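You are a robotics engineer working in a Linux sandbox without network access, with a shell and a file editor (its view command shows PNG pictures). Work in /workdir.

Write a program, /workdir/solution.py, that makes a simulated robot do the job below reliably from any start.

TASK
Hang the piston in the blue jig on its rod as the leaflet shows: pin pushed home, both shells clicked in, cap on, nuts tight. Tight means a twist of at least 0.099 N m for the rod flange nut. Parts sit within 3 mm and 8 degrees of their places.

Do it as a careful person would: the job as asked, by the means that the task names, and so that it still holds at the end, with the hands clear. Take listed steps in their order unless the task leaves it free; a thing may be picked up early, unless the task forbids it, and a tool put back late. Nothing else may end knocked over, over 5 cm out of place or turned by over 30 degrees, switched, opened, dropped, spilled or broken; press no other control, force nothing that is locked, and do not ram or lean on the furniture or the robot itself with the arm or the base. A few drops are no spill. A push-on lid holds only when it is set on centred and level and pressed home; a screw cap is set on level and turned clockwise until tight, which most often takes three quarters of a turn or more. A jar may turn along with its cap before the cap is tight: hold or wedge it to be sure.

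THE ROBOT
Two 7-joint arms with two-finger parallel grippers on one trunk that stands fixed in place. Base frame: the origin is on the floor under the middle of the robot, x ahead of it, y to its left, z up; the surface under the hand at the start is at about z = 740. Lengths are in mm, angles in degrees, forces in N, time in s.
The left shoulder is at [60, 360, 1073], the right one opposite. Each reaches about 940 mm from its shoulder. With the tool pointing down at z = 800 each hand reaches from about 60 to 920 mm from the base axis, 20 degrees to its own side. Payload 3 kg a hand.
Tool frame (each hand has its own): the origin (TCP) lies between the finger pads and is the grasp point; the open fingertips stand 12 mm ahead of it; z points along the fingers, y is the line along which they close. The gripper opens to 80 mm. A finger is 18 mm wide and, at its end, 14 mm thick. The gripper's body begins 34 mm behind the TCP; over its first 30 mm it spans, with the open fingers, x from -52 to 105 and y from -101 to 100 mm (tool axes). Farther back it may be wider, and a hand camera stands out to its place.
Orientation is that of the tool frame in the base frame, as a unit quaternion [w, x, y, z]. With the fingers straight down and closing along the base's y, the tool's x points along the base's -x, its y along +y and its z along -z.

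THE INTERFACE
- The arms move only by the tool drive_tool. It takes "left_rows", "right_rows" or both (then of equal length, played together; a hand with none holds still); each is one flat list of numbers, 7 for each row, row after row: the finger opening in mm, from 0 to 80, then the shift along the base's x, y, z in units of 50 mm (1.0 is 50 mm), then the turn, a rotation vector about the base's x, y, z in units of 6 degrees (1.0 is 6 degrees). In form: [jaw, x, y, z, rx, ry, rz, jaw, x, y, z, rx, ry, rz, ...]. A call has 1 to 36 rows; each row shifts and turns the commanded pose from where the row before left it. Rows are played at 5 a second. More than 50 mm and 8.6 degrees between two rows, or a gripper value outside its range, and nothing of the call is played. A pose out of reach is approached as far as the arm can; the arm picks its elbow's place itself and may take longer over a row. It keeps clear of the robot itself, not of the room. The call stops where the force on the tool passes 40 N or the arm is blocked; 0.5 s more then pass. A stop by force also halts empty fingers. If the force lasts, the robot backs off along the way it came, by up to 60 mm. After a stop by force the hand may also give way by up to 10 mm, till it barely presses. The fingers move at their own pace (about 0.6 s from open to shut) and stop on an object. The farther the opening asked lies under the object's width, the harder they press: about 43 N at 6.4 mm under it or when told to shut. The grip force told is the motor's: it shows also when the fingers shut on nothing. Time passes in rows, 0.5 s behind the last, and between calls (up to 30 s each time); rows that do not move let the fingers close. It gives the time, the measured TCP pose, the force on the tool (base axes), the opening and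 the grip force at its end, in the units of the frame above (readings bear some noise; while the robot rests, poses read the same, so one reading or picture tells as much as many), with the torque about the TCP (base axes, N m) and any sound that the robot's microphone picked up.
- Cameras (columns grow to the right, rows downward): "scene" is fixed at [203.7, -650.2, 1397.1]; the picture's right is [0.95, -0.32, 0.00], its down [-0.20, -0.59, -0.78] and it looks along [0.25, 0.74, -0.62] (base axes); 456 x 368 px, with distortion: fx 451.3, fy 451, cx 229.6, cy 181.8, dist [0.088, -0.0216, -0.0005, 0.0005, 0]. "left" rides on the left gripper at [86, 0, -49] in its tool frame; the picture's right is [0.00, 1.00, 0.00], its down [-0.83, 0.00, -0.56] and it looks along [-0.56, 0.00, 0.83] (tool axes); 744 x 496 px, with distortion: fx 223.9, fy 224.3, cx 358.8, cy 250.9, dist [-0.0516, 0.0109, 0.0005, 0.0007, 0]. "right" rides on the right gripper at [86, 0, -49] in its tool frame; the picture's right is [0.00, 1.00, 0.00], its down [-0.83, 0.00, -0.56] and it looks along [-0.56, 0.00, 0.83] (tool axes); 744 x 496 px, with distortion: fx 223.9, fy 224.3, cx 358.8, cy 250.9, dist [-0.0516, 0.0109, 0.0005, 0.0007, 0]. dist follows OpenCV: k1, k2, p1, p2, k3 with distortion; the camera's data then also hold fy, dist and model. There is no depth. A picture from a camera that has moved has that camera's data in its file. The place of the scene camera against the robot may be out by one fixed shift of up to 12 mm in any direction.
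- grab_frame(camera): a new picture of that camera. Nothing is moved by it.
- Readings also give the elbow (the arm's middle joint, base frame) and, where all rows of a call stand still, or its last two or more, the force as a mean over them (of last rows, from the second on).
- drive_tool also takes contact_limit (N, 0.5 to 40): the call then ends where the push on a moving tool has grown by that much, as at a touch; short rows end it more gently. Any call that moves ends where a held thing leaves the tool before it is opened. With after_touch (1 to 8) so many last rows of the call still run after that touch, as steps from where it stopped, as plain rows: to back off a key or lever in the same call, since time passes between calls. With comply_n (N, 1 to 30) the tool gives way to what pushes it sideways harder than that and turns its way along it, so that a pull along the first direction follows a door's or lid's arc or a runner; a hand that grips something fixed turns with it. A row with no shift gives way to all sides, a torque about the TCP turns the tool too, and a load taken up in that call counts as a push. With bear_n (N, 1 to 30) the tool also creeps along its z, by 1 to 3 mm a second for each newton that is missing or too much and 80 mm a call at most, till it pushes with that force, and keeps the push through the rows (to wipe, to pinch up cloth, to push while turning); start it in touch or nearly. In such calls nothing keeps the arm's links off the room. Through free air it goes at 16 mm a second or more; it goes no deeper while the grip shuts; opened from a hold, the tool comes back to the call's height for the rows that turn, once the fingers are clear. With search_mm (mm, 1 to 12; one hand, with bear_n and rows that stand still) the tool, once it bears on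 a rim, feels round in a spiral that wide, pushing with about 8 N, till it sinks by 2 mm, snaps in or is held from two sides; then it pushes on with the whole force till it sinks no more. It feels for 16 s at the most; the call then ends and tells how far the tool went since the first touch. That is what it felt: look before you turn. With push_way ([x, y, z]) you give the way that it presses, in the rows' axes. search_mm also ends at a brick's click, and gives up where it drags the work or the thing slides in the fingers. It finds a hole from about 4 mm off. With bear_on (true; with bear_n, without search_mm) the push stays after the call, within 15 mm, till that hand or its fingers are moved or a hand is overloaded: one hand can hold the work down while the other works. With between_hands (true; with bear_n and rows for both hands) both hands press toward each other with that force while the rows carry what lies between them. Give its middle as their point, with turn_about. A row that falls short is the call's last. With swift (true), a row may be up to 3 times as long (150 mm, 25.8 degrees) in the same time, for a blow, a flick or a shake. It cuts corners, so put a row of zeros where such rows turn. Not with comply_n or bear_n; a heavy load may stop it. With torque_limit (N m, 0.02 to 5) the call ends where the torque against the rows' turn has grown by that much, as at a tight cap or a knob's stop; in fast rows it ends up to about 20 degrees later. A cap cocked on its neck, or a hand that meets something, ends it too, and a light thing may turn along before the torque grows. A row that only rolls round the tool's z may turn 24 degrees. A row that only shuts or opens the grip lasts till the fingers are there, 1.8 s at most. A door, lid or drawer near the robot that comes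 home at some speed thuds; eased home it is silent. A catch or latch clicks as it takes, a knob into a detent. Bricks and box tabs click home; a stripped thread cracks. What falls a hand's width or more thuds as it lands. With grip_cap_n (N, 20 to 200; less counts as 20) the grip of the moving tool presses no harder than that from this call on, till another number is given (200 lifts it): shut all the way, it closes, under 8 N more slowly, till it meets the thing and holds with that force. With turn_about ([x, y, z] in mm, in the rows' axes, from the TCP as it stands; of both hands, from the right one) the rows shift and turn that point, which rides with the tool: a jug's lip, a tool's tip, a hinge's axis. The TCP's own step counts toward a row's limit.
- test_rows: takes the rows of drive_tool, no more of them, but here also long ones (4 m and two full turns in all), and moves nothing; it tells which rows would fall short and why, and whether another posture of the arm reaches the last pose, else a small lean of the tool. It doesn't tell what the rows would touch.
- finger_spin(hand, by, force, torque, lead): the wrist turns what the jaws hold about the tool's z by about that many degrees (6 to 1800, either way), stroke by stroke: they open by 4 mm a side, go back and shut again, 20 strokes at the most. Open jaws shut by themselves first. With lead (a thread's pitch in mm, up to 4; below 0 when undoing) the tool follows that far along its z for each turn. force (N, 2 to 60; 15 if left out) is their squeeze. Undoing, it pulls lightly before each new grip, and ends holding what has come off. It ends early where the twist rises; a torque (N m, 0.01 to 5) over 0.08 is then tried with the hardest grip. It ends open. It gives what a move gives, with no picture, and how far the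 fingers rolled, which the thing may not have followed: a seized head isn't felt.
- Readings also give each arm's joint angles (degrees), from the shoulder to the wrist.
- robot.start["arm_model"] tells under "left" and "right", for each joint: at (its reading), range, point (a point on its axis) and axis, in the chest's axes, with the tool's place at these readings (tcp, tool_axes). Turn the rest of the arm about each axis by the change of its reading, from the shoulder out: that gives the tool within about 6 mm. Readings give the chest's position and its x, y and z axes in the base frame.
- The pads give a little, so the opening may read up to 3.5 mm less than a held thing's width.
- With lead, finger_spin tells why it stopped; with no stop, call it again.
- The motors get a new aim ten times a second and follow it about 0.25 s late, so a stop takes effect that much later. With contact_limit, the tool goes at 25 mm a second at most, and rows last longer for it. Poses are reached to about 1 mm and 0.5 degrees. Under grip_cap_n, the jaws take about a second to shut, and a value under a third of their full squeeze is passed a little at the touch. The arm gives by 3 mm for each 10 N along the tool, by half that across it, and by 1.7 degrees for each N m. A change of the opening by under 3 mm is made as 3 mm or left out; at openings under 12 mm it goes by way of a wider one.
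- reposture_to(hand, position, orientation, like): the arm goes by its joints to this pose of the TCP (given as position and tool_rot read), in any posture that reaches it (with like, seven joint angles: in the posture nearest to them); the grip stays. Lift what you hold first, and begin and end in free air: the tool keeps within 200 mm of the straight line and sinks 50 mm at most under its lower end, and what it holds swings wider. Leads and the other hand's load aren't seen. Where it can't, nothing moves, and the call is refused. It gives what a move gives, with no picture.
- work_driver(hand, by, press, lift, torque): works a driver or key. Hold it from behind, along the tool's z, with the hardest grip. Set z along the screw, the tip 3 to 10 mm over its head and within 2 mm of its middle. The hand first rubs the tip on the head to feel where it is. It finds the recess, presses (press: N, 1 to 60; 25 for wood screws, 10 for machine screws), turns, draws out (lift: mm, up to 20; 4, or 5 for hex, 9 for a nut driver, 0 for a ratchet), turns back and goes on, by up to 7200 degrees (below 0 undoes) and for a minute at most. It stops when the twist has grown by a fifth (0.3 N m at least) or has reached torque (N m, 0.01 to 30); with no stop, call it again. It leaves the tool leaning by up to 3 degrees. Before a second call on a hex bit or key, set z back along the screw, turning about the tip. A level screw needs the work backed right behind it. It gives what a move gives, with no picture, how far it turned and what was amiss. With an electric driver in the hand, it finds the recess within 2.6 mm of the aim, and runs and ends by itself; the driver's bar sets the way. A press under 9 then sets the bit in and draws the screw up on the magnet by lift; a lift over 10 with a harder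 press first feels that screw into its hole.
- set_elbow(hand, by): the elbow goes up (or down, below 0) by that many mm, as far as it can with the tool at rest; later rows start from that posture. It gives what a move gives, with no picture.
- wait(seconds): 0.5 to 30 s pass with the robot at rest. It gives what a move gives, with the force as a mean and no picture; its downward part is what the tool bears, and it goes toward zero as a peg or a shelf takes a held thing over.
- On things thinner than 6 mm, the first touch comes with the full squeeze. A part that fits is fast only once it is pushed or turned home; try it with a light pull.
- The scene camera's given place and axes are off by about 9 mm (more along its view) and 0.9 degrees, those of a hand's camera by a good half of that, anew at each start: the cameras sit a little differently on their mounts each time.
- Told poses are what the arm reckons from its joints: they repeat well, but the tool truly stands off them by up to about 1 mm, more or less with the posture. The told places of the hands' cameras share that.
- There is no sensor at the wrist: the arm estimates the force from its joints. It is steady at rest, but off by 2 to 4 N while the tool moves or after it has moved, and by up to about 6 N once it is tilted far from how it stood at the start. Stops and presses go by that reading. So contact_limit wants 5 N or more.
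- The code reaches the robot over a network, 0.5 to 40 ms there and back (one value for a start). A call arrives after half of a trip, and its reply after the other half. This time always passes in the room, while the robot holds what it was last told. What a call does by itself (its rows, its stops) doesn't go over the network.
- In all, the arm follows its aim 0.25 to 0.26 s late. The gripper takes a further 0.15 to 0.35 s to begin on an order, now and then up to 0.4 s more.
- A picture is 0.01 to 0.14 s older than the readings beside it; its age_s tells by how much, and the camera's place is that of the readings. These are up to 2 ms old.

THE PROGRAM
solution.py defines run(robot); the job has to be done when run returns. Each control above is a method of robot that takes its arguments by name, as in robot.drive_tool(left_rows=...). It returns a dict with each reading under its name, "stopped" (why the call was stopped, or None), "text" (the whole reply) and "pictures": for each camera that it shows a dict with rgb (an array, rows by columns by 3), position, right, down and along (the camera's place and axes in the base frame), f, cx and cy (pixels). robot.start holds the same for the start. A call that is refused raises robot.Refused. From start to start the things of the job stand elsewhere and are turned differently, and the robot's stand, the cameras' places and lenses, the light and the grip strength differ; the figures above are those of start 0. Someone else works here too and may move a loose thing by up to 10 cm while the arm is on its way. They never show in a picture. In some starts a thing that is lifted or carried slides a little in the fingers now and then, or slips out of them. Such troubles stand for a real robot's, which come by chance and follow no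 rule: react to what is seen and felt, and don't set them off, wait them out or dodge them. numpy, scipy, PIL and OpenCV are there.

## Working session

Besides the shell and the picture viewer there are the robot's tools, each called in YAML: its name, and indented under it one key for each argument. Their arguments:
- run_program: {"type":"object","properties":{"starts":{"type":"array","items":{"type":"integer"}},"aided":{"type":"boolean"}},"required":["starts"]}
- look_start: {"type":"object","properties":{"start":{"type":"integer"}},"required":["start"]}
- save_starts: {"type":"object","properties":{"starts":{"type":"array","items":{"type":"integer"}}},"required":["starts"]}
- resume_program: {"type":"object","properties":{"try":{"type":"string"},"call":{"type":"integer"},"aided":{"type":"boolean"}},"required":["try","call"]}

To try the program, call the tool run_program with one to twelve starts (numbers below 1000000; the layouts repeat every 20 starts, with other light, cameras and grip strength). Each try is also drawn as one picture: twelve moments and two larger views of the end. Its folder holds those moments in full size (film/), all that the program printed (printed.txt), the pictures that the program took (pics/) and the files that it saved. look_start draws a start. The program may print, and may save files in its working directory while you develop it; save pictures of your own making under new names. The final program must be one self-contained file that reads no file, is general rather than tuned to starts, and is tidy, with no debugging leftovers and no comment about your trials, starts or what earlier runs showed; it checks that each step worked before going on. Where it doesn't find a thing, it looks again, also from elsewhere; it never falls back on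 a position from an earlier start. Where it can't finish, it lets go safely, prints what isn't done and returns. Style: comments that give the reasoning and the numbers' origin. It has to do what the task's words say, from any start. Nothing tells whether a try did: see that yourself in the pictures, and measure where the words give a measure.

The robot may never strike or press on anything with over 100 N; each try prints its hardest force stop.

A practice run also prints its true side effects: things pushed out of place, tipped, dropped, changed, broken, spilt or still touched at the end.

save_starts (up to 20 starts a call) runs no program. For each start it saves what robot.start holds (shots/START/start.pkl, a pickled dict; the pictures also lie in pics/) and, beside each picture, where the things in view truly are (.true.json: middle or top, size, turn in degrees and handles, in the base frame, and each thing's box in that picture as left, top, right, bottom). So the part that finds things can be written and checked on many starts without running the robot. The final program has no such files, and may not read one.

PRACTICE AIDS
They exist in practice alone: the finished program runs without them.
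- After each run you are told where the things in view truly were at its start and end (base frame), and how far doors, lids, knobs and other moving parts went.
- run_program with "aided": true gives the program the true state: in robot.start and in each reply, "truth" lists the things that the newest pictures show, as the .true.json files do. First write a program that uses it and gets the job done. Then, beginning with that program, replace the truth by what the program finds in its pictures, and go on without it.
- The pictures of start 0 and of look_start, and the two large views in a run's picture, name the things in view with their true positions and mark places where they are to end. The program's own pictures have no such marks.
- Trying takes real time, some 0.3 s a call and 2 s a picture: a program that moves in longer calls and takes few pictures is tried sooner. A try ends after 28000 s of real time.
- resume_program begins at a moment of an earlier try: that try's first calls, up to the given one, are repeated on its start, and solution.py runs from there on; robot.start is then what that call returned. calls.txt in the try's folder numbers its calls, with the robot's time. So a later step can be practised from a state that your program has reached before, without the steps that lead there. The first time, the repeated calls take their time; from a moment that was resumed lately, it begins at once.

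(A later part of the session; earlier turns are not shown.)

```bash
cd /workdir; cat src/h_hands.py
```

```text
# ---------------------------------------------------------------------------------------------
# Both arms among the things: getting about, looking, picking up and putting down
# ---------------------------------------------------------------------------------------------

UP = np.array([0, 0, STAND_OFF])
MARGIN = 18.0       # room kept on long moves, whose exact way is the robot's own choice

# The jaws may come at a hemmed-in part askew (degrees) and off centre (mm): as they close, they
# push it straight and into their middle.
SQUARE_ON = [(0, 0)]
ANY_WAY = list(product((0, -15, 15, -30, 30), (0, -14, 14, -28, 28)))

Option = namedtuple("Option", "cost arm index tool opened posture")
# What is still to pay from each way of lying; and, for each arm, from each grip by fitting the
# part or by putting it down. `ready` tells of a pose on the bench whether that is the goal.
Route = namedtuple("Route", "to_go finals after ready")


def with_camera_at(point, yaw, tilt):
    """The tool pose that puts the camera there, the tool tilted forward by `tilt`."""
    return pose(point) @ rz(yaw) @ ry(tilt) @ DOWN @ shift(-86, 0, 49)


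def raised(T, z):
    return shift(0, 0, max(z - T[2, 3], 0)) @ T


class Hands:
    def __init__(self, robot, scene):
        readings = dict(robot.start)
        self.arms = [Arm(robot, side, readings) for side in ("left", "right")]
        self.scene = scene
        self.chosen, self.failed = None, []     # options that led to a setback are shunned

    # ----- choosing among tool poses -----

    def efforts(self, arms, room, tools, shut, opened, way=UP):
        """For each arm, how hard it is to work at each pose (inf: impossible), and the postures.

        The hand needs room there, back along its z, along `way`, and up from the ends of both.
        """
        shut, opened = (np.broadcast_to(x, len(tools)) for x in (shut, opened))
        clear = np.where(hand_height(tools, opened) - room.floor >= TIGHTEST, FAR, 0)
        back = tools @ shift(0, 0, -STAND_OFF)
        tests = [(tools, STAND_OFF), (pose(way / 2) @ tools, 0)] + [
            (shift(0, 0, h) @ end, 0) for end in (pose(way) @ tools, back)
            for h in (0, 30, 60, 100, 150)]
        for poses, swept in tests:
            i = np.flatnonzero(clear >= TIGHTEST)
            clear[i] = np.minimum(clear[i], room.for_hand(poses[i], shut[i], opened[i], swept))
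        result = {}
        for arm in arms:
            cost, postures = np.full(len(tools), np.inf), np.zeros((len(tools), 7))
            # Far over on the other side an arm would meet the parked one.
            i = np.flatnonzero((clear >= TIGHTEST) & (arm.sign * tools[:, 1, 3] > -230))
            if len(i):
                q, strain = arm.chain.reach(tools[i])
                above, there = arm.chain.inverse(pose(UP) @ back[i], q, 12, ease=False)
                free = there & (room.for_balls(*arm.chain.balls(q)) > 10)
                strain = (2 * strain + arm.chain.strain(above)[0]) / 3
                cost[i], postures[i] = np.where(free, strain + 5 * np.exp(-clear[i] / 5), np.inf), q
            for failure in self.failed:
                if failure.arm is arm:
                    cost += [3 * (np.max(gap(T, failure.tool)) < 10) for T in tools]
            result[arm] = cost, postures
        return result

    def easiest(self, room, tools, costs, shut, opened, way=UP):
        """The cheapest option, or None. `costs` has each pose's own cost for each arm."""
        shut, opened = (np.broadcast_to(x, len(tools)) for x in (shut, opened))
        costs = {arm: np.broadcast_to(cost, len(tools)) + 0.4 * arm.parked
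                 for arm, cost in costs.items()}
        untried, best = np.min(list(costs.values()), 0), None
        untried[hand_height(tools, opened) - room.floor < TIGHTEST] = np.inf
        while untried.min() + 1 < (best.cost if best else np.inf):
            i = np.flatnonzero(untried < untried.min() + 2)
            untried[i] = np.inf
            for arm, (effort, postures) in self.efforts(costs, room, tools[i], shut[i], opened[i],
                                                        way).items():
                total = effort + costs[arm][i]
                k = total.argmin()
                if total[k] < (best.cost if best else np.inf):
                    best = Option(total[k], arm, i[k], tools[i[k]], opened[i[k]], postures[k])
        return best

    def choose(self, purpose, *arguments):
        self.chosen = self.easiest(*arguments)
        if self.chosen is None:
            raise Setback(f"there is no room to {purpose}")
        return self.chosen

    # ----- getting about -----

    def hop(self, arm, goal, posture):
        """Go straight if the goal is near, else up, across by the joints, and down again."""
        room, start, chain = self.scene.room(), arm.aim, arm.chain
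        levels = np.arange(min(start[2, 3], goal[2, 3]), 1220, 25)
        ups, overs = (np.array([raised(T, z) for z in levels]) for T in (start, goal))
        if posture is None:
            posture = chain.reach(goal[None])[0][0]
        q_ups, up = chain.inverse(ups, np.tile(arm.joints, (len(levels), 1)), 25, ease=False)
        q_overs, over = chain.inverse(overs, np.tile(posture, (len(levels), 1)), 25, ease=False)
        ends = arm.clearance(room, np.array([start, goal]))
        if (np.abs(q_overs[0] - arm.joints).max() < 35
                and arm.clearance(room, between(start, goal)) > min(8, ends - 1)):
            arm.glide(goal)
            return True
        for k in np.flatnonzero(up & over):
            stops = chain.course(q_ups[k], q_overs[k])
            q = np.vstack([spaced(a, b, 4) for a, b in zip(stops, stops[1:])])
            if (room.for_balls(*chain.balls(q)).min() > 10
                    and arm.clearance(room, chain.forward(q)[0]) > MARGIN):
                if ups[k][2, 3] > start[2, 3]:
                    arm.glide(ups[k])
                tools = [*chain.forward(stops)[0][1:-1], overs[k]]
                if not all(arm.swing(tool, q) for tool, q in zip(tools, stops[1:])):
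                    return False
                if overs[k][2, 3] > goal[2, 3]:
                    arm.glide(goal)
                return True
        return False

    def travel(self, arm, goal, posture=None):
        """Bring the arm to a free pose; the other one makes way."""
        for other in self.arms:
            if other is not arm:
                self.park(other)
        self.move(arm, goal, posture)
        arm.parked = False

    def move(self, arm, goal, posture=None):
        arm.parked = False
        neutral = shift(420, arm.sign * 200, 1080) @ DOWN
        if not (self.hop(arm, goal, posture)
                or self.hop(arm, neutral, None) and self.hop(arm, goal, posture)):
            raise Setback(f"there is no clear way for the {arm.side} arm")

    def park(self, arm):
        if not arm.parked:
            self.move(arm, shift(200, arm.sign * 560, 960) @ DOWN)
            arm.parked = True

    # ----- looking -----

    def inspect(self, arm, near, posture, point):
        """Come to the pose by way of one that sees the point from beside; look from both."""
        room = self.scene.room()
        asides = np.array([shift(0, 0, h) @ pose(point) @ rz(a) @ pose(-point) @ near
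                           for h in (10, 35, 70) for a in (40, -40, 25, -25)])
        q, there = arm.chain.inverse(asides, np.tile(posture, (len(asides), 1)), 25, ease=False)
        there &= room.for_balls(*arm.chain.balls(q)) > 10
        stops = [(near, posture)]
        for aside, its_posture in zip(asides[there], q[there]):
            if arm.clearance(room, between(pose(4 * UP) @ aside, aside, 25)) > 10:
                stops.insert(0, (aside, its_posture))
                break
        views = []
        for stop in stops:
            self.travel(arm, *stop)
            views.append(arm.look())
        return views

    def survey(self):
        """Pictures of the whole work place, five with each hand, from over the tallest things."""
        views = []
        for arm, dy in zip(self.arms, (0, -60)):    # more of the parts lie to the right
            arm.set_jaw(80)
            for x, y, z, yaw, tilt in ((-110, 50, 280, 0, 20), (-110, 200, 280, 0, 20),
                                       (20, 210, 280, -60, 20), (20, 70, 290, -110, 25),
                                       (-20, 110, 280, -30, 0)):
                point = self.scene.beside_jig(x, arm.sign * y + dy, z)
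                point[0] = min(point[0], 690)       # farther out the arm cannot rise from there
                self.travel(arm, with_camera_at(point, arm.sign * yaw, tilt))
                views.append(arm.look())
        return views

    def look_around(self, point):
        """Pictures of a place on the bench from three sides, as near as there is room for."""
        views, point = [], np.r_[point[:2], self.scene.floor + 10]
        for heading in (0, 75, -75):
            tools, costs = [], []
            for off, tilt, distance in product((0, -25, 25), (5, 25), (190, 250, 320)):
                aimed = with_camera_at(point, heading + off, tilt)
                along = aimed[:3, :3] @ (-0.56, 0, 0.83)
                tools.append(pose(-distance * along) @ aimed)
                costs.append(distance / 60 + abs(off) / 30)
            option = self.easiest(self.scene.room(), np.array(tools),
                                  dict.fromkeys(self.arms, costs), 80, 80)
            if option:
                option.arm.set_jaw(80)
                self.travel(option.arm, option.tool, option.posture)
                views.append(option.arm.look())
        return views

    def find(self, part):
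        """Look for a lost part: round where it was lost, and then all over the work place."""
        if part.body is None and part.last is not None:
            views = self.look_around(part.last)
            if views:
                self.scene.locate(part, views, part.last, (150, 150))
        if part.body is None:
            self.scene.take_stock(self.survey())
        if part.body is None:
            self.scene.decoys.clear()
            raise Setback(f"the {part.name} was not found")

    def confirm(self, part, views):
        """Find the part again in near pictures; someone may have moved it by up to 100 mm."""
        body, middle = part.body, part.middle
        if not any(self.scene.locate(part, views, middle, (half, half)) for half in (25, 130)):
            self.scene.decoys.append(body)
            part.lose()
            raise Setback(f"the {part.name} is no longer where it was seen")

    def check_grip(self, arm, view):
        """Fit the held part anew: it can slide and turn between the pads, but not across them."""
        slides = [(x, 0, z, 0, 0, 0) for r in (3.5, 7) for x, z in arc(r, 0, 135, 4)]
        body = refit(arm.part.body, [view], self.scene.bodies(arm.part.body),
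                     [*slides, (0, 0, 0, 0, 10, 0)])
        if body.score > DOUBTFUL:
            arm.part.body = body

    # ----- picking up and putting down -----

    def best_grip(self, part, T, route, ways=SQUARE_ON, stay=None):
        """The cheapest way to take the part from the pose T; better still near the pose `stay`."""
        kind, room = part.kind, self.scene.room(part.body)
        itself = Room(-np.inf, [Body(part.solid, T)])
        skin = apply(T, part.solid.skin[::3])
        onward = {arm: np.minimum(route.finals[arm], route.after) for arm in self.arms}
        usable = np.isfinite(np.min(list(onward.values()), 0)) & kind.off_bench(
            shift(0, 0, -room.floor) @ T, kind.slack)
        choices = []
        for k, (askew, off) in product(np.flatnonzero(usable), ways):
            square = T @ kind.grips[k]
            tool = pose(square[:3, 3], rz(askew) @ square) @ shift(0, off, 0)
            opened = kind.width[k] + kind.slack + 2 * abs(off) + abs(askew) / 3
            extra = 0
            if askew or off:
                pushed = apply(tool @ inv(square), skin)
                if (opened > 80 or itself.for_hand(tool[None], opened, opened, STAND_OFF)[0] < 3
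                        or room.tree.query(pushed, distance_upper_bound=3)[0].min() < 3):
                    continue
                extra = 3 + (abs(askew) + abs(off)) / 8
            choices.append((k, tool, opened, MOVE + kind.cost[k] + extra))
        if not choices:
            return None
        index, tools, opened, cost = map(np.array, zip(*choices))
        costs = {arm: cost + onward[arm][index] for arm in self.arms}
        if stay:
            costs[stay.arm] -= [1.5 * (np.max(gap(tool, stay.tool)) < 14) for tool in tools]
        option = self.easiest(room, tools, costs, kind.width[index], opened)
        return option and option._replace(index=index[option.index])

    def approach(self, part, route):
        """Stand off the part, ready to grip it, if there is room; near pictures may change that."""
        if self.best_grip(part, part.body.T, route, ANY_WAY) is None:
            self.confirm(part, self.look_around(part.middle))
        before = None
        for _ in range(4):
            option = self.chosen = self.best_grip(part, part.body.T, route, ANY_WAY, before)
            if option is None:
                return None
            option.arm.set_jaw(option.opened)
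            if before and before.arm is option.arm and np.max(gap(option.tool, before.tool)) < 15:
                return option
            before, stand_off = option, option.tool @ shift(0, 0, -STAND_OFF)
            self.confirm(part, self.inspect(option.arm, stand_off, option.posture, part.middle))
        raise Setback(f"the pictures of the {part.name} disagree")

    def drag(self, part, route):
        """Draw a part that cannot be gripped 60 mm along the bench, under one open fingertip."""
        T, room = part.body.T, self.scene.room(part.body)
        skin = apply(T, part.solid.skin)
        top, points = skin[skin[:, 2] > skin[:, 2].max() - 1], []
        while len(top):
            patch = norm(top - top[0]) < 16
            points.append(top[patch].mean(0))
            top = top[~patch]
        # A leaning finger bears with the lower edge of its tip, whose middle is 47 mm off the TCP.
        tools = np.array([pose(point) @ rz(yaw) @ ry(180 + lean)
                          @ shift(7 * np.sign(lean), side, -12.2 - 0.03 * abs(lean))
                          for point in points for yaw in range(0, 360, 20)
                          for lean in (0, -18, 18, 35) for side in (-47, 47)])
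        costs = np.repeat(norm(np.array(points) - part.middle) / 20, len(tools) // len(points))
        least = min(room.tree.query(skin)[0].min(), 3) - 0.5

        def hardship(way):
            then = self.best_grip(part, pose(way) @ T, route)
            return then.cost if then else 200 - room.tree.query(part.middle + way + UP)[0]

        ways = [way for way in np.c_[circle(60, n=16), np.zeros(16)]
                if self.scene.on_bench(part.middle + way)
                and room.tree.query(skin + spaced(0 * way, way, 6)[:, None])[0].min() > least]
        for way in sorted(ways, key=hardship):
            option = self.easiest(room, tools, dict.fromkeys(self.arms, costs), 80, 80, way)
            if option:
                break
        else:
            raise Setback(f"there is no room to take the {part.name}")
        self.chosen, arm, before = option, option.arm, part.middle
        arm.set_jaw(80)
        stand_off = option.tool @ shift(0, 0, -STAND_OFF)
        self.confirm(part, self.inspect(arm, stand_off, option.posture, before))
        if norm(part.middle - before) < 6:
            goal = pose(part.middle - before) @ option.tool
            arm.way_out = stand_off
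            arm.creep(shift(0, 0, 3) @ goal)
            if arm.creep(shift(0, 0, -5) @ goal, step=1):
                part.lose(pose(way))
                arm.way_out = pose(way + UP) @ goal
                arm.line(pose(way) @ arm.aim, 5)
            arm.withdraw()

    def pick(self, part, option):
        arm, width = option.arm, part.kind.width[option.index]
        arm.way_out = option.tool @ shift(0, 0, -STAND_OFF)
        arm.glide(arm.way_out)
        arm.creep(option.tool)
        if gap(arm.tool, option.tool)[0] > 3:
            raise Setback(f"the fingers met something on their way to the {part.name}")
        arm.set_jaw(0)
        # The pads give, so the opening may read up to 3.5 mm less than the part's width.
        if not max(width - 4, 0.4) < arm.width < width + 2.5:
            arm.set_jaw(option.opened)
            raise Setback(f"the fingers missed the {part.name}")
        # The closing pads have centred and squared the part; the rest of the miss stays.
        grip = part.kind.grips[option.index]
        miss = inv(arm.tool) @ part.body.T @ grip
        held = shift(miss[0, 3], 0, miss[2, 3]) @ ry(turn_of(miss)[1]) @ inv(grip)
        part.body = Body(part.solid, held, (2, 0.3, 2, 0.3, 5, 0.3), pivot=grip[:3, 3], held=True)
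        arm.part, arm.held_width, arm.heard = part, arm.width, ""
        arm.way_out = pose(UP) @ arm.aim
        arm.withdraw()

    def spots(self, part, near):
        """Free places on the bench, the roomy and near ones first."""
        grid = np.array([self.scene.beside_jig(x, y) for x in range(-170, 111, 20)
                         for y in range(-290, 216, 20)])
        points = self.scene.room().points
        free = cKDTree(points[:, :2]).query(grid[:, :2])[0]
        free -= norm(part.solid.a - part.solid.middle).max()
        cost = norm((grid - near)[:, :2]) / 150 + 4 * np.exp(-free / 35)
        cost[free < 15] = np.inf
        while np.isfinite(cost.min()):
            spot = grid[cost.argmin()]
            cost[norm(grid - spot) < 55] = np.inf
            yield spot

    def plan_drop(self, arm, route):
        """Where and how to let the held part go, so that it can be taken well from there."""
        part, room, best = arm.part, self.scene.room(), None
        opened = arm.width + LET_GO
        ways = [(route.to_go[k] + cost, T @ twin, rest, height)
                for k, rest in enumerate(part.kind.rests) for T, height, cost in rest.drops
                for twin in part.kind.twins]
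        over_bench = hand_height(np.array([way[1] for way in ways]) @ inv(part.body.T), opened)
        # A part that has slid in the fingers may have to be let go a little over the bench.
        lifts = np.maximum(TIGHTEST + 0.1 - over_bench, 0)
        costs = np.array([way[0] for way in ways]) + 4 * np.maximum(lifts - 2, 0)
        for way in np.argsort(costs)[:4]:
            _, T, rest, height = ways[way]
            for count, spot in enumerate(islice(self.spots(part, arm.tool[:3, 3]), 10)):
                if best and best[0] < costs[way] + 4 + 0.7 * count:
                    break
                places = np.array([pose(spot) @ rz(yaw) for yaw in range(0, 360, 20)])
                poses = places @ shift(0, 0, lifts[way]) @ T
                tools = poses @ inv(part.body.T)
                effort, postures = self.efforts([arm], room, tools, arm.width, opened)[arm]
                for k in np.argsort(effort)[:min(5, np.isfinite(effort).sum())]:
                    lies = places[k] @ rest.T
                    then = None if route.ready(lies) else self.best_grip(part, lies, route)
                    total = effort[k] + 0.3 * count + costs[way] - ways[way][0] + (
                        0 if route.ready(lies) else then.cost if then else 100)
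                    if not best or total < best[0]:
                        option = Option(total, arm, k, tools[k], opened, postures[k])
                        best = total, option, poses[k], part.lying(lies, rest.prior), height
        if not best:
            raise Setback(f"there is no room to put the {part.name} down")
        return best[1:]

    def put_down(self, arm):
        part = arm.part
        self.chosen, drop, lying, height = self.plan_drop(arm, part.route)
        self.travel(arm, pose(UP) @ self.chosen.tool, self.chosen.posture)
        self.check_grip(arm, arm.look())
        goal = drop @ inv(part.body.T)
        arm.way_out = pose(UP) @ goal
        arm.glide(pose(UP * 0.6) @ goal)
        # A part that is to stand on the bench is taken 4 mm on, slowly, till it is felt to.
        if not arm.creep(shift(0, 0, 0 if height else 4) @ goal) and not height:
            arm.creep(shift(0, 0, -4) @ goal, step=1)
        self.let_go(arm, lying)

    def let_go(self, arm, body):
        arm.part.body, arm.part = body, None
        arm.set_jaw(arm.width + LET_GO)
        arm.way_out = arm.aim @ shift(0, 0, -STAND_OFF)
        arm.withdraw()

    def fetch(self, part, route, done):
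        """Shift and turn the part till `done` says so, or an arm holds it by a grip to fit it."""
        part.route = route
        for _ in range(8):
            self.find(part)
            if done():
                return None
            option = self.approach(part, route)
            if done():
                return None
            if option is None:
                self.drag(part, route)
                continue
            self.pick(part, option)
            if route.finals[option.arm][option.index] < route.after[option.index]:
                return option.arm
            self.put_down(option.arm)
        raise Setback(f"the {part.name} would not lie as it should")

    def recover(self):
        """Get the hands free and empty after a setback."""
        if self.chosen:
            self.failed.append(self.chosen)
        for arm in self.arms:
            arm.withdraw()
            if arm.part:
                self.put_down(arm)
```

```bash
cd /workdir; cat src/i_job.py; cat dev/wrap.py dev/mk.sh dev/lg.sh; ls dev
```

```text
# ---------------------------------------------------------------------------------------------
# The job
# ---------------------------------------------------------------------------------------------

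TRIES = 12          # for each step
PITCH = 1.25        # of the studs' M8 thread
BIG_END = shift(0, 0, ROD_LENGTH)
RING = np.vstack([circle(1.3, n=6), circle(2.5, n=10)])     # the holes take a miss of about 1 mm


class Seat:
    """A part's place: its pose T in the frame of a host, and the way out of it from there.

    Along that way the part meets a rim at `rim` if it is off centre; it is fed in down to
    `stop`, and is in from `enough`. From the rim it is tried again at the shifts `tries`.
    """

    def __init__(self, host, T, rim, stop, enough, way=(0, 0, 1), tries=RING):
        self.host, self.T, self.rim, self.stop, self.enough = host, T, rim, stop, enough
        self.own_way, self.free = np.array(way, float), rim + 12
        across = np.eye(3)[self.own_way == 0]
        self.tries = np.vstack([(0, 0), *tries]) @ across

    @property
    def way(self):
        return (self.host.T @ self.T)[:3, :3] @ self.own_way

    def at(self, distance):
        return pose(self.way * distance) @ self.host.T @ self.T

    def holds(self, part):
        if part.body is None or part.body.held:
            return False
        off = inv(self.at(0)) @ part.body.T
        out = off[:3, 3] @ self.own_way
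        upright = np.max(part.kind.twins[:, :3, :3] @ self.own_way @ off[:3, :3].T @ self.own_way)
        return norm(off[:3, 3] - out * self.own_way) < 4 and out < self.enough + 2 and upright > 0.9


class Job:
    def __init__(self, robot):
        self.rod, self.cap = Part("rod", ROD_KIND), Part("cap", CAP_KIND)
        self.pin = Part("pin", PIN_KIND)
        self.copper = Part("copper shell", SHELL_KIND, copper=True)
        self.silver = Part("silver shell", SHELL_KIND, copper=False)
        self.nuts = [Part("first nut", NUT_KIND), Part("second nut", NUT_KIND)]
        # Large parts are looked for first, since their edges would mislead the search for small.
        self.scene = Scene([self.rod, self.cap, self.pin, self.copper, self.silver, *self.nuts])
        self.hands = Hands(robot, self.scene)
        self.steps = [
            ("find the jig and the parts", self.look_over),
            ("stand the rod in the piston", self.fit_rod),
            ("push the pin home", self.fit_pin),
            ("click the copper shell into the rod", self.fit_copper),
            ("click the silver shell into the cap", self.fit_silver),
            ("put the cap on", self.fit_cap),
            ("tighten the first nut", lambda: self.fit_nut(self.nuts[0], -STUD_Y)),
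            ("turn the piston square again", self.square_up),
            ("tighten the second nut", lambda: self.fit_nut(self.nuts[1], STUD_Y)),
            ("turn the piston square again", self.square_up),
            ("take the hands clear", self.stand_back),
        ]

    def run(self):
        for k, (_, step) in enumerate(self.steps):
            if not self.attempt(step):
                self.attempt(self.stand_back)
                print("Not done:", "; ".join(name for name, _ in self.steps[k:-1]) or "hands clear")
                return
        print("Done: pin home, both shells clicked in, cap on, both nuts tight.")

    def attempt(self, step):
        self.hands.failed.clear()
        for tried in range(TRIES):
            try:
                if tried:
                    self.hands.recover()
                step()
                return True
            except Setback as setback:
                print(f"Setback: {setback}")
        return False

    # ----- what all parts have in common -----

    def route_to(self, part, seat):
        """What it costs to reach the seat with each grip and arm, and so from each way of lying."""
        kind, finals = part.kind, {}
        i = np.flatnonzero(kind.final)
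        efforts = self.hands.efforts(
            self.hands.arms, self.scene.room(part.body), seat.at(max(seat.stop, 0)) @ kind.grips[i],
            kind.width[i], kind.width[i] + LET_GO, seat.way * (seat.free - max(seat.stop, 0)))
        for arm, (effort, _) in efforts.items():
            costs = np.full(len(kind.grips), np.inf)
            costs[i] = effort
            finals[arm] = kind.any_twin(costs)
        to_go, after = kind.route(np.min(list(finals.values()), 0))
        if not np.isfinite(to_go).any():
            self.hands.failed.clear()
            raise Setback(f"there is no room to fit the {part.name}")
        return Route(to_go, finals, after, lambda T: False)

    def sight(self, host, views):
        """Fit the host anew, from the posture in which the hand will work on it."""
        found = refit(host, views, self.scene.bodies(host), [(0, 0, 0, 0, 0, 5)])
        if found.score < DOUBTFUL:
            if host is self.cap.body:
                self.cap.lose()
            raise Setback("the work is not as it was left")
        host.T = found.T

    def bring(self, part, seat):
        """Bring the part into its seat. Returns the arm that holds it (None if it lay there)."""
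        hands = self.hands
        part.seat = seat
        if seat.holds(part):
            return None
        arm = hands.fetch(part, self.route_to(part, seat), lambda: seat.holds(part))
        if arm is None:
            return None
        twins, lowest = part.kind.twins, max(seat.stop, 0)
        option = hands.choose(f"fit the {part.name}", self.scene.room(),
                              seat.at(lowest) @ twins @ inv(part.body.T), {arm: 0}, arm.width,
                              arm.width + LET_GO, seat.way * (seat.free - lowest))

        def tool_at(distance):
            return seat.at(distance) @ twins[option.index] @ inv(part.body.T)

        def is_in():
            return (arm.tool[:3, 3] - tool_at(0)[:3, 3]) @ seat.way < seat.enough

        views = hands.inspect(arm, tool_at(seat.free), option.posture, seat.at(seat.rim)[:3, 3])
        hands.check_grip(arm, views[-1])
        self.sight(seat.host, views)
        arm.way_out = tool_at(seat.free)
        arm.glide(arm.way_out)
        for aside in seat.tries @ seat.at(0)[:3, :3].T:
            arm.creep(pose(aside) @ tool_at(seat.rim + 3))
            # The arm stops 0.25 s late: slowly over the rim, lest the part turn in the fingers.
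            if not arm.creep(pose(aside) @ tool_at(max(seat.rim - 5, seat.stop)), 6, step=1):
                arm.creep(pose(aside) @ tool_at(seat.stop), step=2.5)
            if is_in():
                return arm
        raise Setback(f"the {part.name} would not go in")

    def place(self, part, seat):
        """Bring the part into its seat and leave it there."""
        arm = self.bring(part, seat)
        if arm:
            self.hands.let_go(arm, Body(part.solid, seat.at(0), SEATED, seat.at(0)))
        return arm

    def bear_on(self, purpose, host, tools, opening, way, without=None):
        """Bring an empty hand, seeing the host on the way, to `way` off one of these tool poses.

        The poses are in the host's frame. Returns the arm and its pose, in the base frame.
        """
        option = self.hands.choose(purpose, self.scene.room(without), host.T @ np.array(tools),
                                   dict.fromkeys(self.hands.arms, 0), opening, opening, way)
        arm = option.arm
        arm.set_jaw(opening)
        self.sight(host, self.hands.inspect(arm, pose(way) @ option.tool, option.posture,
                                            option.tool[:3, 3]))
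        goal = host.T @ tools[option.index]
        arm.way_out = pose(way) @ goal
        arm.glide(arm.way_out)
        return arm, goal

    # ----- the steps -----

    def look_over(self):
        scene, hands = self.scene, self.hands
        for arm in hands.arms:
            arm.glide(raised(arm.aim, scene.floor + 70))
            arm.set_jaw(80)
            arm.mount.T = mount_from_pads(arm.look())
        for arm, y in zip(hands.arms * 2, (80, -80, 280, -280)):
            hands.travel(arm, with_camera_at((520, y, 1170), 0, 20))
            if scene.find_jig(arm.look()):
                views = hands.survey()
                if scene.calibrate(views):
                    scene.take_stock(views)
                    return
        raise Setback("the jig was not found")

    def fit_rod(self):
        # The small end comes to stand on the piston's floor, its bore 0.5 mm under the piston's.
        piston = self.scene.fixed["piston"]
        arm = self.place(self.rod, Seat(piston, shift(0, 0, -0.5), rim=29, stop=-4, enough=2.5,
                                        tries=[(x, 0) for x in (1.5, -1.5, 3, -3, 4.5, -4.5)]))
        rod = Body(ROD, piston.T, (1, 1, 0.3, 0.3, 0.3, 2), piston.T, BIG_END[:3, 3])
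        if arm:
            rod = refit(rod, [arm.look()], self.scene.bodies(self.rod.body))
            if rod.score < DOUBTFUL:
                self.rod.lose()
                raise Setback("the rod does not stand in the piston")
        self.scene.loose.remove(self.rod)
        self.scene.fixed["rod"] = rod

    def fit_pin(self):
        # The fingers can carry the pin to 21 mm from home, where it is well into the small end.
        piston = self.scene.fixed["piston"]
        seat = Seat(piston, np.eye(4), rim=58, stop=21, enough=25, way=(-1, 0, 0))
        if self.place(self.pin, seat):
            self.pin.body.T = seat.at(seat.stop)
        # Home is 2 mm inside the boss. The edge of one finger's tip fits into the bore.
        opening, short = 28, 5
        tools = [shift(-PIN_LENGTH / 2 - short, 0, 0) @ ry(lean) @ TIP_EDGE
                 @ shift(0, side * (opening / 2 + 6.5), 0)
                 for lean in (153, 148) for side in (1, -1)]
        arm, goal = self.bear_on("push the pin", piston, tools, opening, seat.way * 35,
                                 self.pin.body)
        for force in (12, 25):
            arm.creep(pose(-seat.way * (short + 6)) @ goal, force, step=2)
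            left = (arm.tool[:3, 3] - goal[:3, 3]) @ seat.way + short
            if left < 1.5:
                break
        arm.withdraw()
        if left > 2.5:
            raise Setback("the pin sticks")
        self.scene.loose.remove(self.pin)

    def press_tools(self, T):
        """Shut fingertips 4 mm over a shell's hollow: upright, or tilted to pass under the studs.

        They meet the shell with their corners, 8.75 mm (upright) or 13.6 mm to each side.
        """
        upright = [shift(0, 0, 12.2 - 14.4) @ rz(side) @ DOWN for side in (90, -90)]
        tilted = [rz(side) @ shift(0, 0, -11.2) @ ry(-135) @ TIP_EDGE @ rz(camera)
                  for side in (0, 180) for camera in (0, 180)]
        return T @ np.array(upright + tilted)

    def shell_seat(self, host, T, rim):
        # The shell is let go 7.5 mm high, with the fingertips just over the joint face.
        return Seat(host, T, rim, stop=7.5, enough=11.5, tries=circle(1.5, n=4))

    def click_in(self, shell, seat):
        placer = self.place(shell, seat)
        arm, goal = self.bear_on(f"press the {shell.name}", seat.host, self.press_tools(seat.T), 0,
                                 UP, shell.body)
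        arm.heard = placer.heard if placer else ""
        for force in (12, 22, 30, 38):
            if "snap" not in arm.heard:
                arm.creep(shift(0, 0, -22) @ goal, force, step=2)
        arm.withdraw()
        if "snap" not in arm.heard:
            shell.lose()
            raise Setback(f"the {shell.name} did not click")
        self.scene.loose.remove(shell)

    def fit_copper(self):
        rod = self.scene.fixed["rod"]
        self.click_in(self.copper, self.shell_seat(rod, BIG_END, rim=STUD_LENGTH + 10))
        rod.solid = rod.solid.joined(SHELL, BIG_END[:3, 3])

    def fit_silver(self):
        cap, hands = self.cap, self.hands

        def ready(T):
            """The cap lies bore up on the bench, with room to lay the shell in and to press it."""
            if T[2, 2] > -0.995 or T[2, 3] > self.scene.floor + CAP_HEIGHT + 2:
                return False
            room = self.scene.room(cap.body, self.silver.body)
            laying = shift(0, 0, 7.5) @ T @ rx(180) @ SHELL_KIND.grips[:4]
            options = [hands.easiest(room, tools, dict.fromkeys(hands.arms, 0), 0, 30)
                       for tools in (laying, self.press_tools(T @ rx(180)))]
            return all(option and option.cost < 4.5 for option in options)

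        to_go, after = CAP_KIND.route(np.inf, home=BORE_UP)
        never = dict.fromkeys(hands.arms, np.full(len(after), np.inf))
        hands.fetch(cap, Route(to_go, never, after, ready), lambda: ready(cap.body.T))
        self.click_in(self.silver, self.shell_seat(cap.body, rx(180), rim=SADDLE))
        cap.solid = cap.body.solid = CAP.joined(shell_solid(-1))

    def fit_cap(self):
        rod = self.scene.fixed["rod"]
        self.place(self.cap, Seat(rod, BIG_END, rim=STUD_LENGTH, stop=-4, enough=2.5))
        self.scene.loose.remove(self.cap)
        rod.solid = rod.solid.joined(self.cap.solid, BIG_END[:3, 3])

    def fit_nut(self, nut, y):
        # The nut slips 3.5 mm over the stud's end, 7 mm over the cap, before the thread takes.
        rod = self.scene.fixed["rod"]
        T = BIG_END @ shift(0, y, CAP_HEIGHT)
        seat = Seat(rod, T, rim=STUD_LENGTH - CAP_HEIGHT, stop=3, enough=8.8)
        arm = self.bring(nut, seat)
        if arm:
            nut.body, arm.part = Body(NUT, arm.tool @ nut.body.T, SEATED, seat.at(0)), None
        else:
            height = (inv(seat.at(0)) @ nut.body.T)[2, 3]
            tools = T @ shift(0, 0, height) @ NUT_KIND.grips[NUT_KIND.final]
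            arm, goal = self.bear_on("turn the nut", rod, tools, 24, UP / 2, nut.body)
            arm.creep(goal)
        grip = inv(nut.body.T) @ arm.tool
        for torque in (0.125, 0.125, 0.11, 0.105):
            stopped = arm.call("finger_spin", hand=arm.side, by=1440, torque=torque, lead=PITCH)
            arm.aim, arm.jaw = arm.tool, arm.width
            nut.body.T = arm.tool @ inv(grip)
            if stopped:
                break
        height = (inv(seat.at(0)) @ nut.body.T)[2, 3]
        arm.set_jaw(24)
        arm.way_out = pose(UP) @ arm.aim
        arm.withdraw()
        if "torque asked for" not in stopped or height > 3:
            nut.lose()
            raise Setback(f"the {nut.name} is not tight ({stopped})")
        self.scene.loose.remove(nut)
        rod.solid = rod.solid.joined(NUT, T[:3, 3])

    def square_up(self):
        """Tightening turns the work till the rod meets the posts. Flat pads turn it back."""
        rod, jig = self.scene.fixed["rod"], self.scene.fixed["jig"]
        tools = [BIG_END @ shift(0, 0, CAP_HEIGHT + 3) @ rz(side) @ DOWN for side in (90, -90)]
        arm, goal = self.bear_on("turn the piston back", rod, tools, 40, UP)
        back = rz(-turn_of(inv(jig.T) @ rod.T)[2])
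        goal = pose(goal[:3, 3], back @ goal)
        if arm.creep(goal):
            raise Setback("the fingers met the cap")
        arm.set_jaw(0)
        arm.set_jaw(40)
        arm.withdraw()
        rod.T = rod.T @ back

    def stand_back(self):
        self.hands.recover()
        for arm in self.hands.arms:
            self.hands.park(arm)


def run(robot):
    Job(robot).run()


# ======== dev logging (not part of the final program) ========
import pickle, time, functools, traceback
np.set_printoptions(suppress=True, precision=1, linewidth=200)
_LOG = open('log.txt', 'w'); _S = {'call': 0, 'truth': {}, 'depth': 0, 'n': 0, 't': 0}
def log(*a): print(' ' * _S['depth'] + ' '.join(str(x) for x in a), file=_LOG, flush=True)
def _p(T): return '%s' % T[:3, 3].round(1).tolist()
def _tilt(T): return 'tilt %.0f yaw %.0f' % (angle(T[:3, 2], (0, 0, -1)), np.degrees(np.arctan2(-T[1, 0], -T[0, 0])))
_NAMES = {'rod': 'connecting rod', 'cap': 'rod cap', 'pin': 'wrist pin', 'copper shell': 'copper bearing shell', 'silver shell': 'silver bearing shell', 'first nut': 'nut', 'second nut': 'nut', 'piston': 'piston'}
def _true(name, p):
    c = [t for t in _S['truth'] if t['name'].endswith(_NAMES[name])]
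    if not c: return ''
    t = min(c, key=lambda t: norm(np.array(t['centre']) - p))
    return 'TRUE-est %s tilt %s yaw %s' % ((np.array(t['centre']) - p).round(1).tolist(), t['tilt'], t['yaw'])
def _mid(b): return (b.solid.skin.min(0) + b.solid.skin.max(0)) / 2
def _wrap(cls, name, after=None, before=None):
    f = getattr(cls, name)
    @functools.wraps(f)
    def g(*a, **k):
        if before: log(before(*a, **k))
        _S['depth'] += bool(before); t = time.process_time()
        try: r = f(*a, **k)
        finally: _S['depth'] -= bool(before)
        if after:
            x = after(r, *a, **k); dt = time.process_time() - t
            if x: log(x, '(cpu %.0fs)' % dt if dt > 2 else '')
        return r
    setattr(cls, name, g)
_call = Arm.call
def _call2(self, control, **k):
    _S['call'] += 1; err = ''
    try: err = x = _call(self, control, **k); err = x * x.startswith('refused'); return x
    except Setback as e: err = 'SETBACK ' + str(e); raise
    finally:
        r = self.readings; h = self.side
        opt = {a: b for a, b in k.items() if not a.endswith('_rows') and a not in ('hand', 'position', 'orientation', 'like', 'push_way')}
        extra = {a: r.pop(a) for a in list(r) if not a.startswith(('left', 'right', 'chest', 'text', 'pictures', 'stopped', 'truth', 'time', 'stops so', 'arm_model'))}
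        log('#%d t%.0f %s %s%s' % (_S['call'], r['time'], h[0], control[:5], opt or ''), _p(self.tool), 'w', self.width, 'F', r[h + '_wrist_force'], 'J', self.joints.round().astype(int).tolist(),
            ('like %s' % np.round(k['like']).astype(int).tolist()) if 'like' in k and np.abs(self.joints - k['like']).max() > 5 else '', (r['stopped'] or '')[:(50 if 'as much as' in (r['stopped'] or '') else 300)], extra or '', err)
Arm.call = _call2
class _Robot:
    def __init__(s, r): s.r = r; s.start = r.start; s.Refused = r.Refused
    def __getattr__(s, n): return getattr(s.r, n)
    def grab_frame(s, **k):
        x = s.r.grab_frame(**k); _S['call'] += 1; _S['truth'] = x.get('truth', []); _S['pic'] = x['pictures'][k['camera']]; return x
_look = Arm.look
def _look2(self):
    v = _look(self); _S['n'] += 1; v.n = _S['n']
    cv2.imwrite('v%03d.jpg' % v.n, _S['pic']['rgb'][:, :, ::-1], [1, 98, cv2.IMWRITE_JPEG_SAMPLING_FACTOR, cv2.IMWRITE_JPEG_SAMPLING_FACTOR_444])
    pickle.dump(dict(pic={k: x for k, x in _S['pic'].items() if k != 'rgb'}, tool=v.tool, opening=v.opening, mount=self.mount.T, side=self.side, truth=_S['truth']), open('v%03d.pkl' % v.n, 'wb'))
    log('view', v.n); return v
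Arm.look = _look2
def _dump(tag, views, bodies, scene):
    names = {id(b): n for n, b in scene.fixed.items()}; names.update({id(p.body): p.name for p in scene.loose})
    def pack(b): return (names.get(id(b), '?'), b.T, b.held, [(p.axis, p.lo, p.hi, p.loops, p.drawn, p.floor) for p in b.solid.prisms], b.solid.lines, b.prior, b.frame, b.pivot)
    pickle.dump(dict(views=[v.n for v in views], bodies=[pack(b) for b in bodies if b], others=[pack(b) for b in scene.bodies(*bodies)]), open('s%03d_%s.pkl' % (views[-1].n, tag.replace(' ', '_')), 'wb'))
def _located(r, self, part, views, centre, half):
    _dump('loc_' + part.name, views, [part.body], self)
    if not r: return 'locate %s half %s: NONE %s' % (part.name, half, _true(part.name, np.array(centre)))
    b = part.body; m = apply(b.T, _mid(b))
    return 'locate %s half %s: %s up %s score %.2f %s %s' % (part.name, half, m.round(1).tolist(), b.T[2, :3].round(2).tolist(), b.score, 'LEAN' * bool(b.prior[2] == 5), _true(part.name, m))
_wrap(Scene, 'locate', _located)
_wrap(Scene, 'calibrate', lambda r, s, v: 'calibrate %s jig %s piston %s %.2f %.2f mounts %s' % (r, _p(s.fixed['jig'].T), _p(s.fixed['piston'].T), s.fixed['jig'].score, s.fixed['piston'].score, [x.mount.offset() for x in (v[0], v[-1])]))
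_wrap(Scene, 'find_fixtures', lambda r, s, v: 'fixtures %s' % [(n, _p(b.T), round(b.score, 2)) for n, b in s.fixed.items() if n in ('leaflet', 'tray', 'board')])
_refit = refit
def refit(body, views, screens, nudges=()):
    b = _refit(body, views, screens, nudges); d = inv(body.T) @ b.T
    T = b.placed(views[-1]); nm = {id(PISTON): 'piston', id(ROD): 'rod', id(CAP): 'cap', id(PIN): 'pin', id(NUT): 'first nut'}.get(id(b.solid), 'rod' if len(b.solid.prisms) > 7 else 'cap' if len(b.solid.prisms) == 2 else 'copper shell')
    mid = {'rod': (0, 0, 68.5), 'piston': (0, 0, -4)}.get(nm, _mid(b)); m = apply(T, mid)
    if nm == 'copper shell': nm = min(('copper shell', 'silver shell'), key=lambda n: min([norm(np.array(t['centre']) - m) for t in _S['truth'] if t['name'].endswith(_NAMES[n])] + [999]))
    log('refit', nm, 'held' * b.held, 'score %.2f' % b.score, 'moved', (apply(b.T, b.pivot) - apply(body.T, body.pivot)).round(1).tolist(), turn_of(b.T @ inv(body.T)).round(1).tolist(), 'at', m.round(1).tolist(), _true(nm, m))
    _dump('refit_' + nm + '_held' * b.held, views, [b, body], _S['scene']); return b
for _n in ('survey', 'look_around', 'recover'): _wrap(Hands, _n, before=lambda *a, n=_n: n.upper())
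_wrap(Hands, 'pick', before=lambda s, p, o: 'PICK %s %s grip %d open %.0f cost %.1f %s %s' % (p.name, o.arm.side, o.index // len(p.kind.twins), o.opened, o.cost, _p(o.tool), _tilt(o.tool)))
_wrap(Hands, 'approach', before=lambda s, p, r: 'APPROACH %s to_go %s' % (p.name, r.to_go))
_wrap(Hands, 'drag', before=lambda s, p, r: 'DRAG %s' % p.name)
_wrap(Hands, 'put_down', before=lambda s, a: 'PUT DOWN %s' % a.part.name)
_wrap(Hands, 'plan_drop', lambda r, *a: 'drop cost %.1f at %s tool %s up %s' % (r[0].cost, _p(r[1]), _tilt(r[0].tool), r[2].T[2, :3].round(2).tolist()))
_wrap(Hands, 'choose', lambda r, s, p, *a: 'CHOSE to %s: %s #%d cost %.1f %s %s' % (p, r.arm.side, r.index, r.cost, _p(r.tool), _tilt(r.tool)))
_wrap(Hands, 'hop', lambda r, s, a, g, q: None if r else 'HOP FAILED to %s %s' % (_p(g), _tilt(g)))
for _n in ('look_over', 'fit_rod', 'fit_pin', 'fit_copper', 'fit_silver', 'fit_cap', 'fit_nut', 'square_up', 'stand_back'): _wrap(Job, _n, before=lambda *a, n=_n: '=== ' + n)
_print = print
def print(*a, **k):
    _print(*a, **k)
    if 'file' not in k: log('PRINT', *a)
def run(robot):
    job = Job(_Robot(robot)); _S['scene'] = job.scene; t = time.process_time()
    if STEPS: job.steps = job.steps[:STEPS] + job.steps[-1:]
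    try: job.run()
    except Exception: print(traceback.format_exc()[-700:])
    print('calls %d views %d time %.0f cpu %.0f' % (_S['call'], _S['n'], job.hands.arms[0].readings['time'], time.process_time() - t))
STEPS = 0
#!/bin/bash
# mk.sh [python lines to append]   -> dev build;  mk.sh final -> clean build
cd /workdir
if [ "$1" = final ]; then cat src/*.py > solution.py; else cat src/*.py dev/wrap.py > solution.py; printf "$1\n" >> solution.py; fi
python3 -c "import py_compile; py_compile.compile('solution.py',doraise=True)" && python3 -m pyflakes solution.py 2>/dev/null | head
#!/bin/bash
# lg.sh RUN [from-pattern] : compact log (J=1 keeps joints)
f=$(ls -d runs/$1*/log.txt | head -1)
if [ -z "$J" ]; then E='s/ J \[[^]]*\]//;'; fi
sed -E "$E"' s/ +$//; s/, /,/g; s/ F \[[^]]*\]( J \[[^]]*\])?$/\1/' $f | grep -v '^ *view [0-9]*$' | awk -v p="$2" 'p==""||$0~p{s=1} s' | cut -c1-${W:-230}
ba.py
c0.npy
cal.py
cal0.pkl
cal1.pkl
common.py
e1.py
e10.py
e11.py
e12.py
e13.py
e14.py
e15.py
e16.py
e17.py
e2.py
e20.py
e3.py
e4.py
e5.py
e6.py
e7.py
e8.py
e9.py
ed.py
jig.pkl
lay.py
layouts.json
lg.sh
lib0.py
lib1.py
m2.sh
m_brd.py
m_jig.py
m_rod.py
meas.py
mk.sh
mock.py
mos.png
mos.py
o1.py
show.py
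snap.py
src_old
t_ag.py
t_bias.py
t_cal.py
t_cal2.py
t_find.py
t_ik.py
t_kind.py
t_leaf.py
t_mos.py
t_pad.py
t_pad2.py
t_pad3.py
t_pad4.py
t_parts.py
t_pin.py
t_rank.py
v.png
v1.png
v2.png
v3.png
wr.py
wrap.py
```

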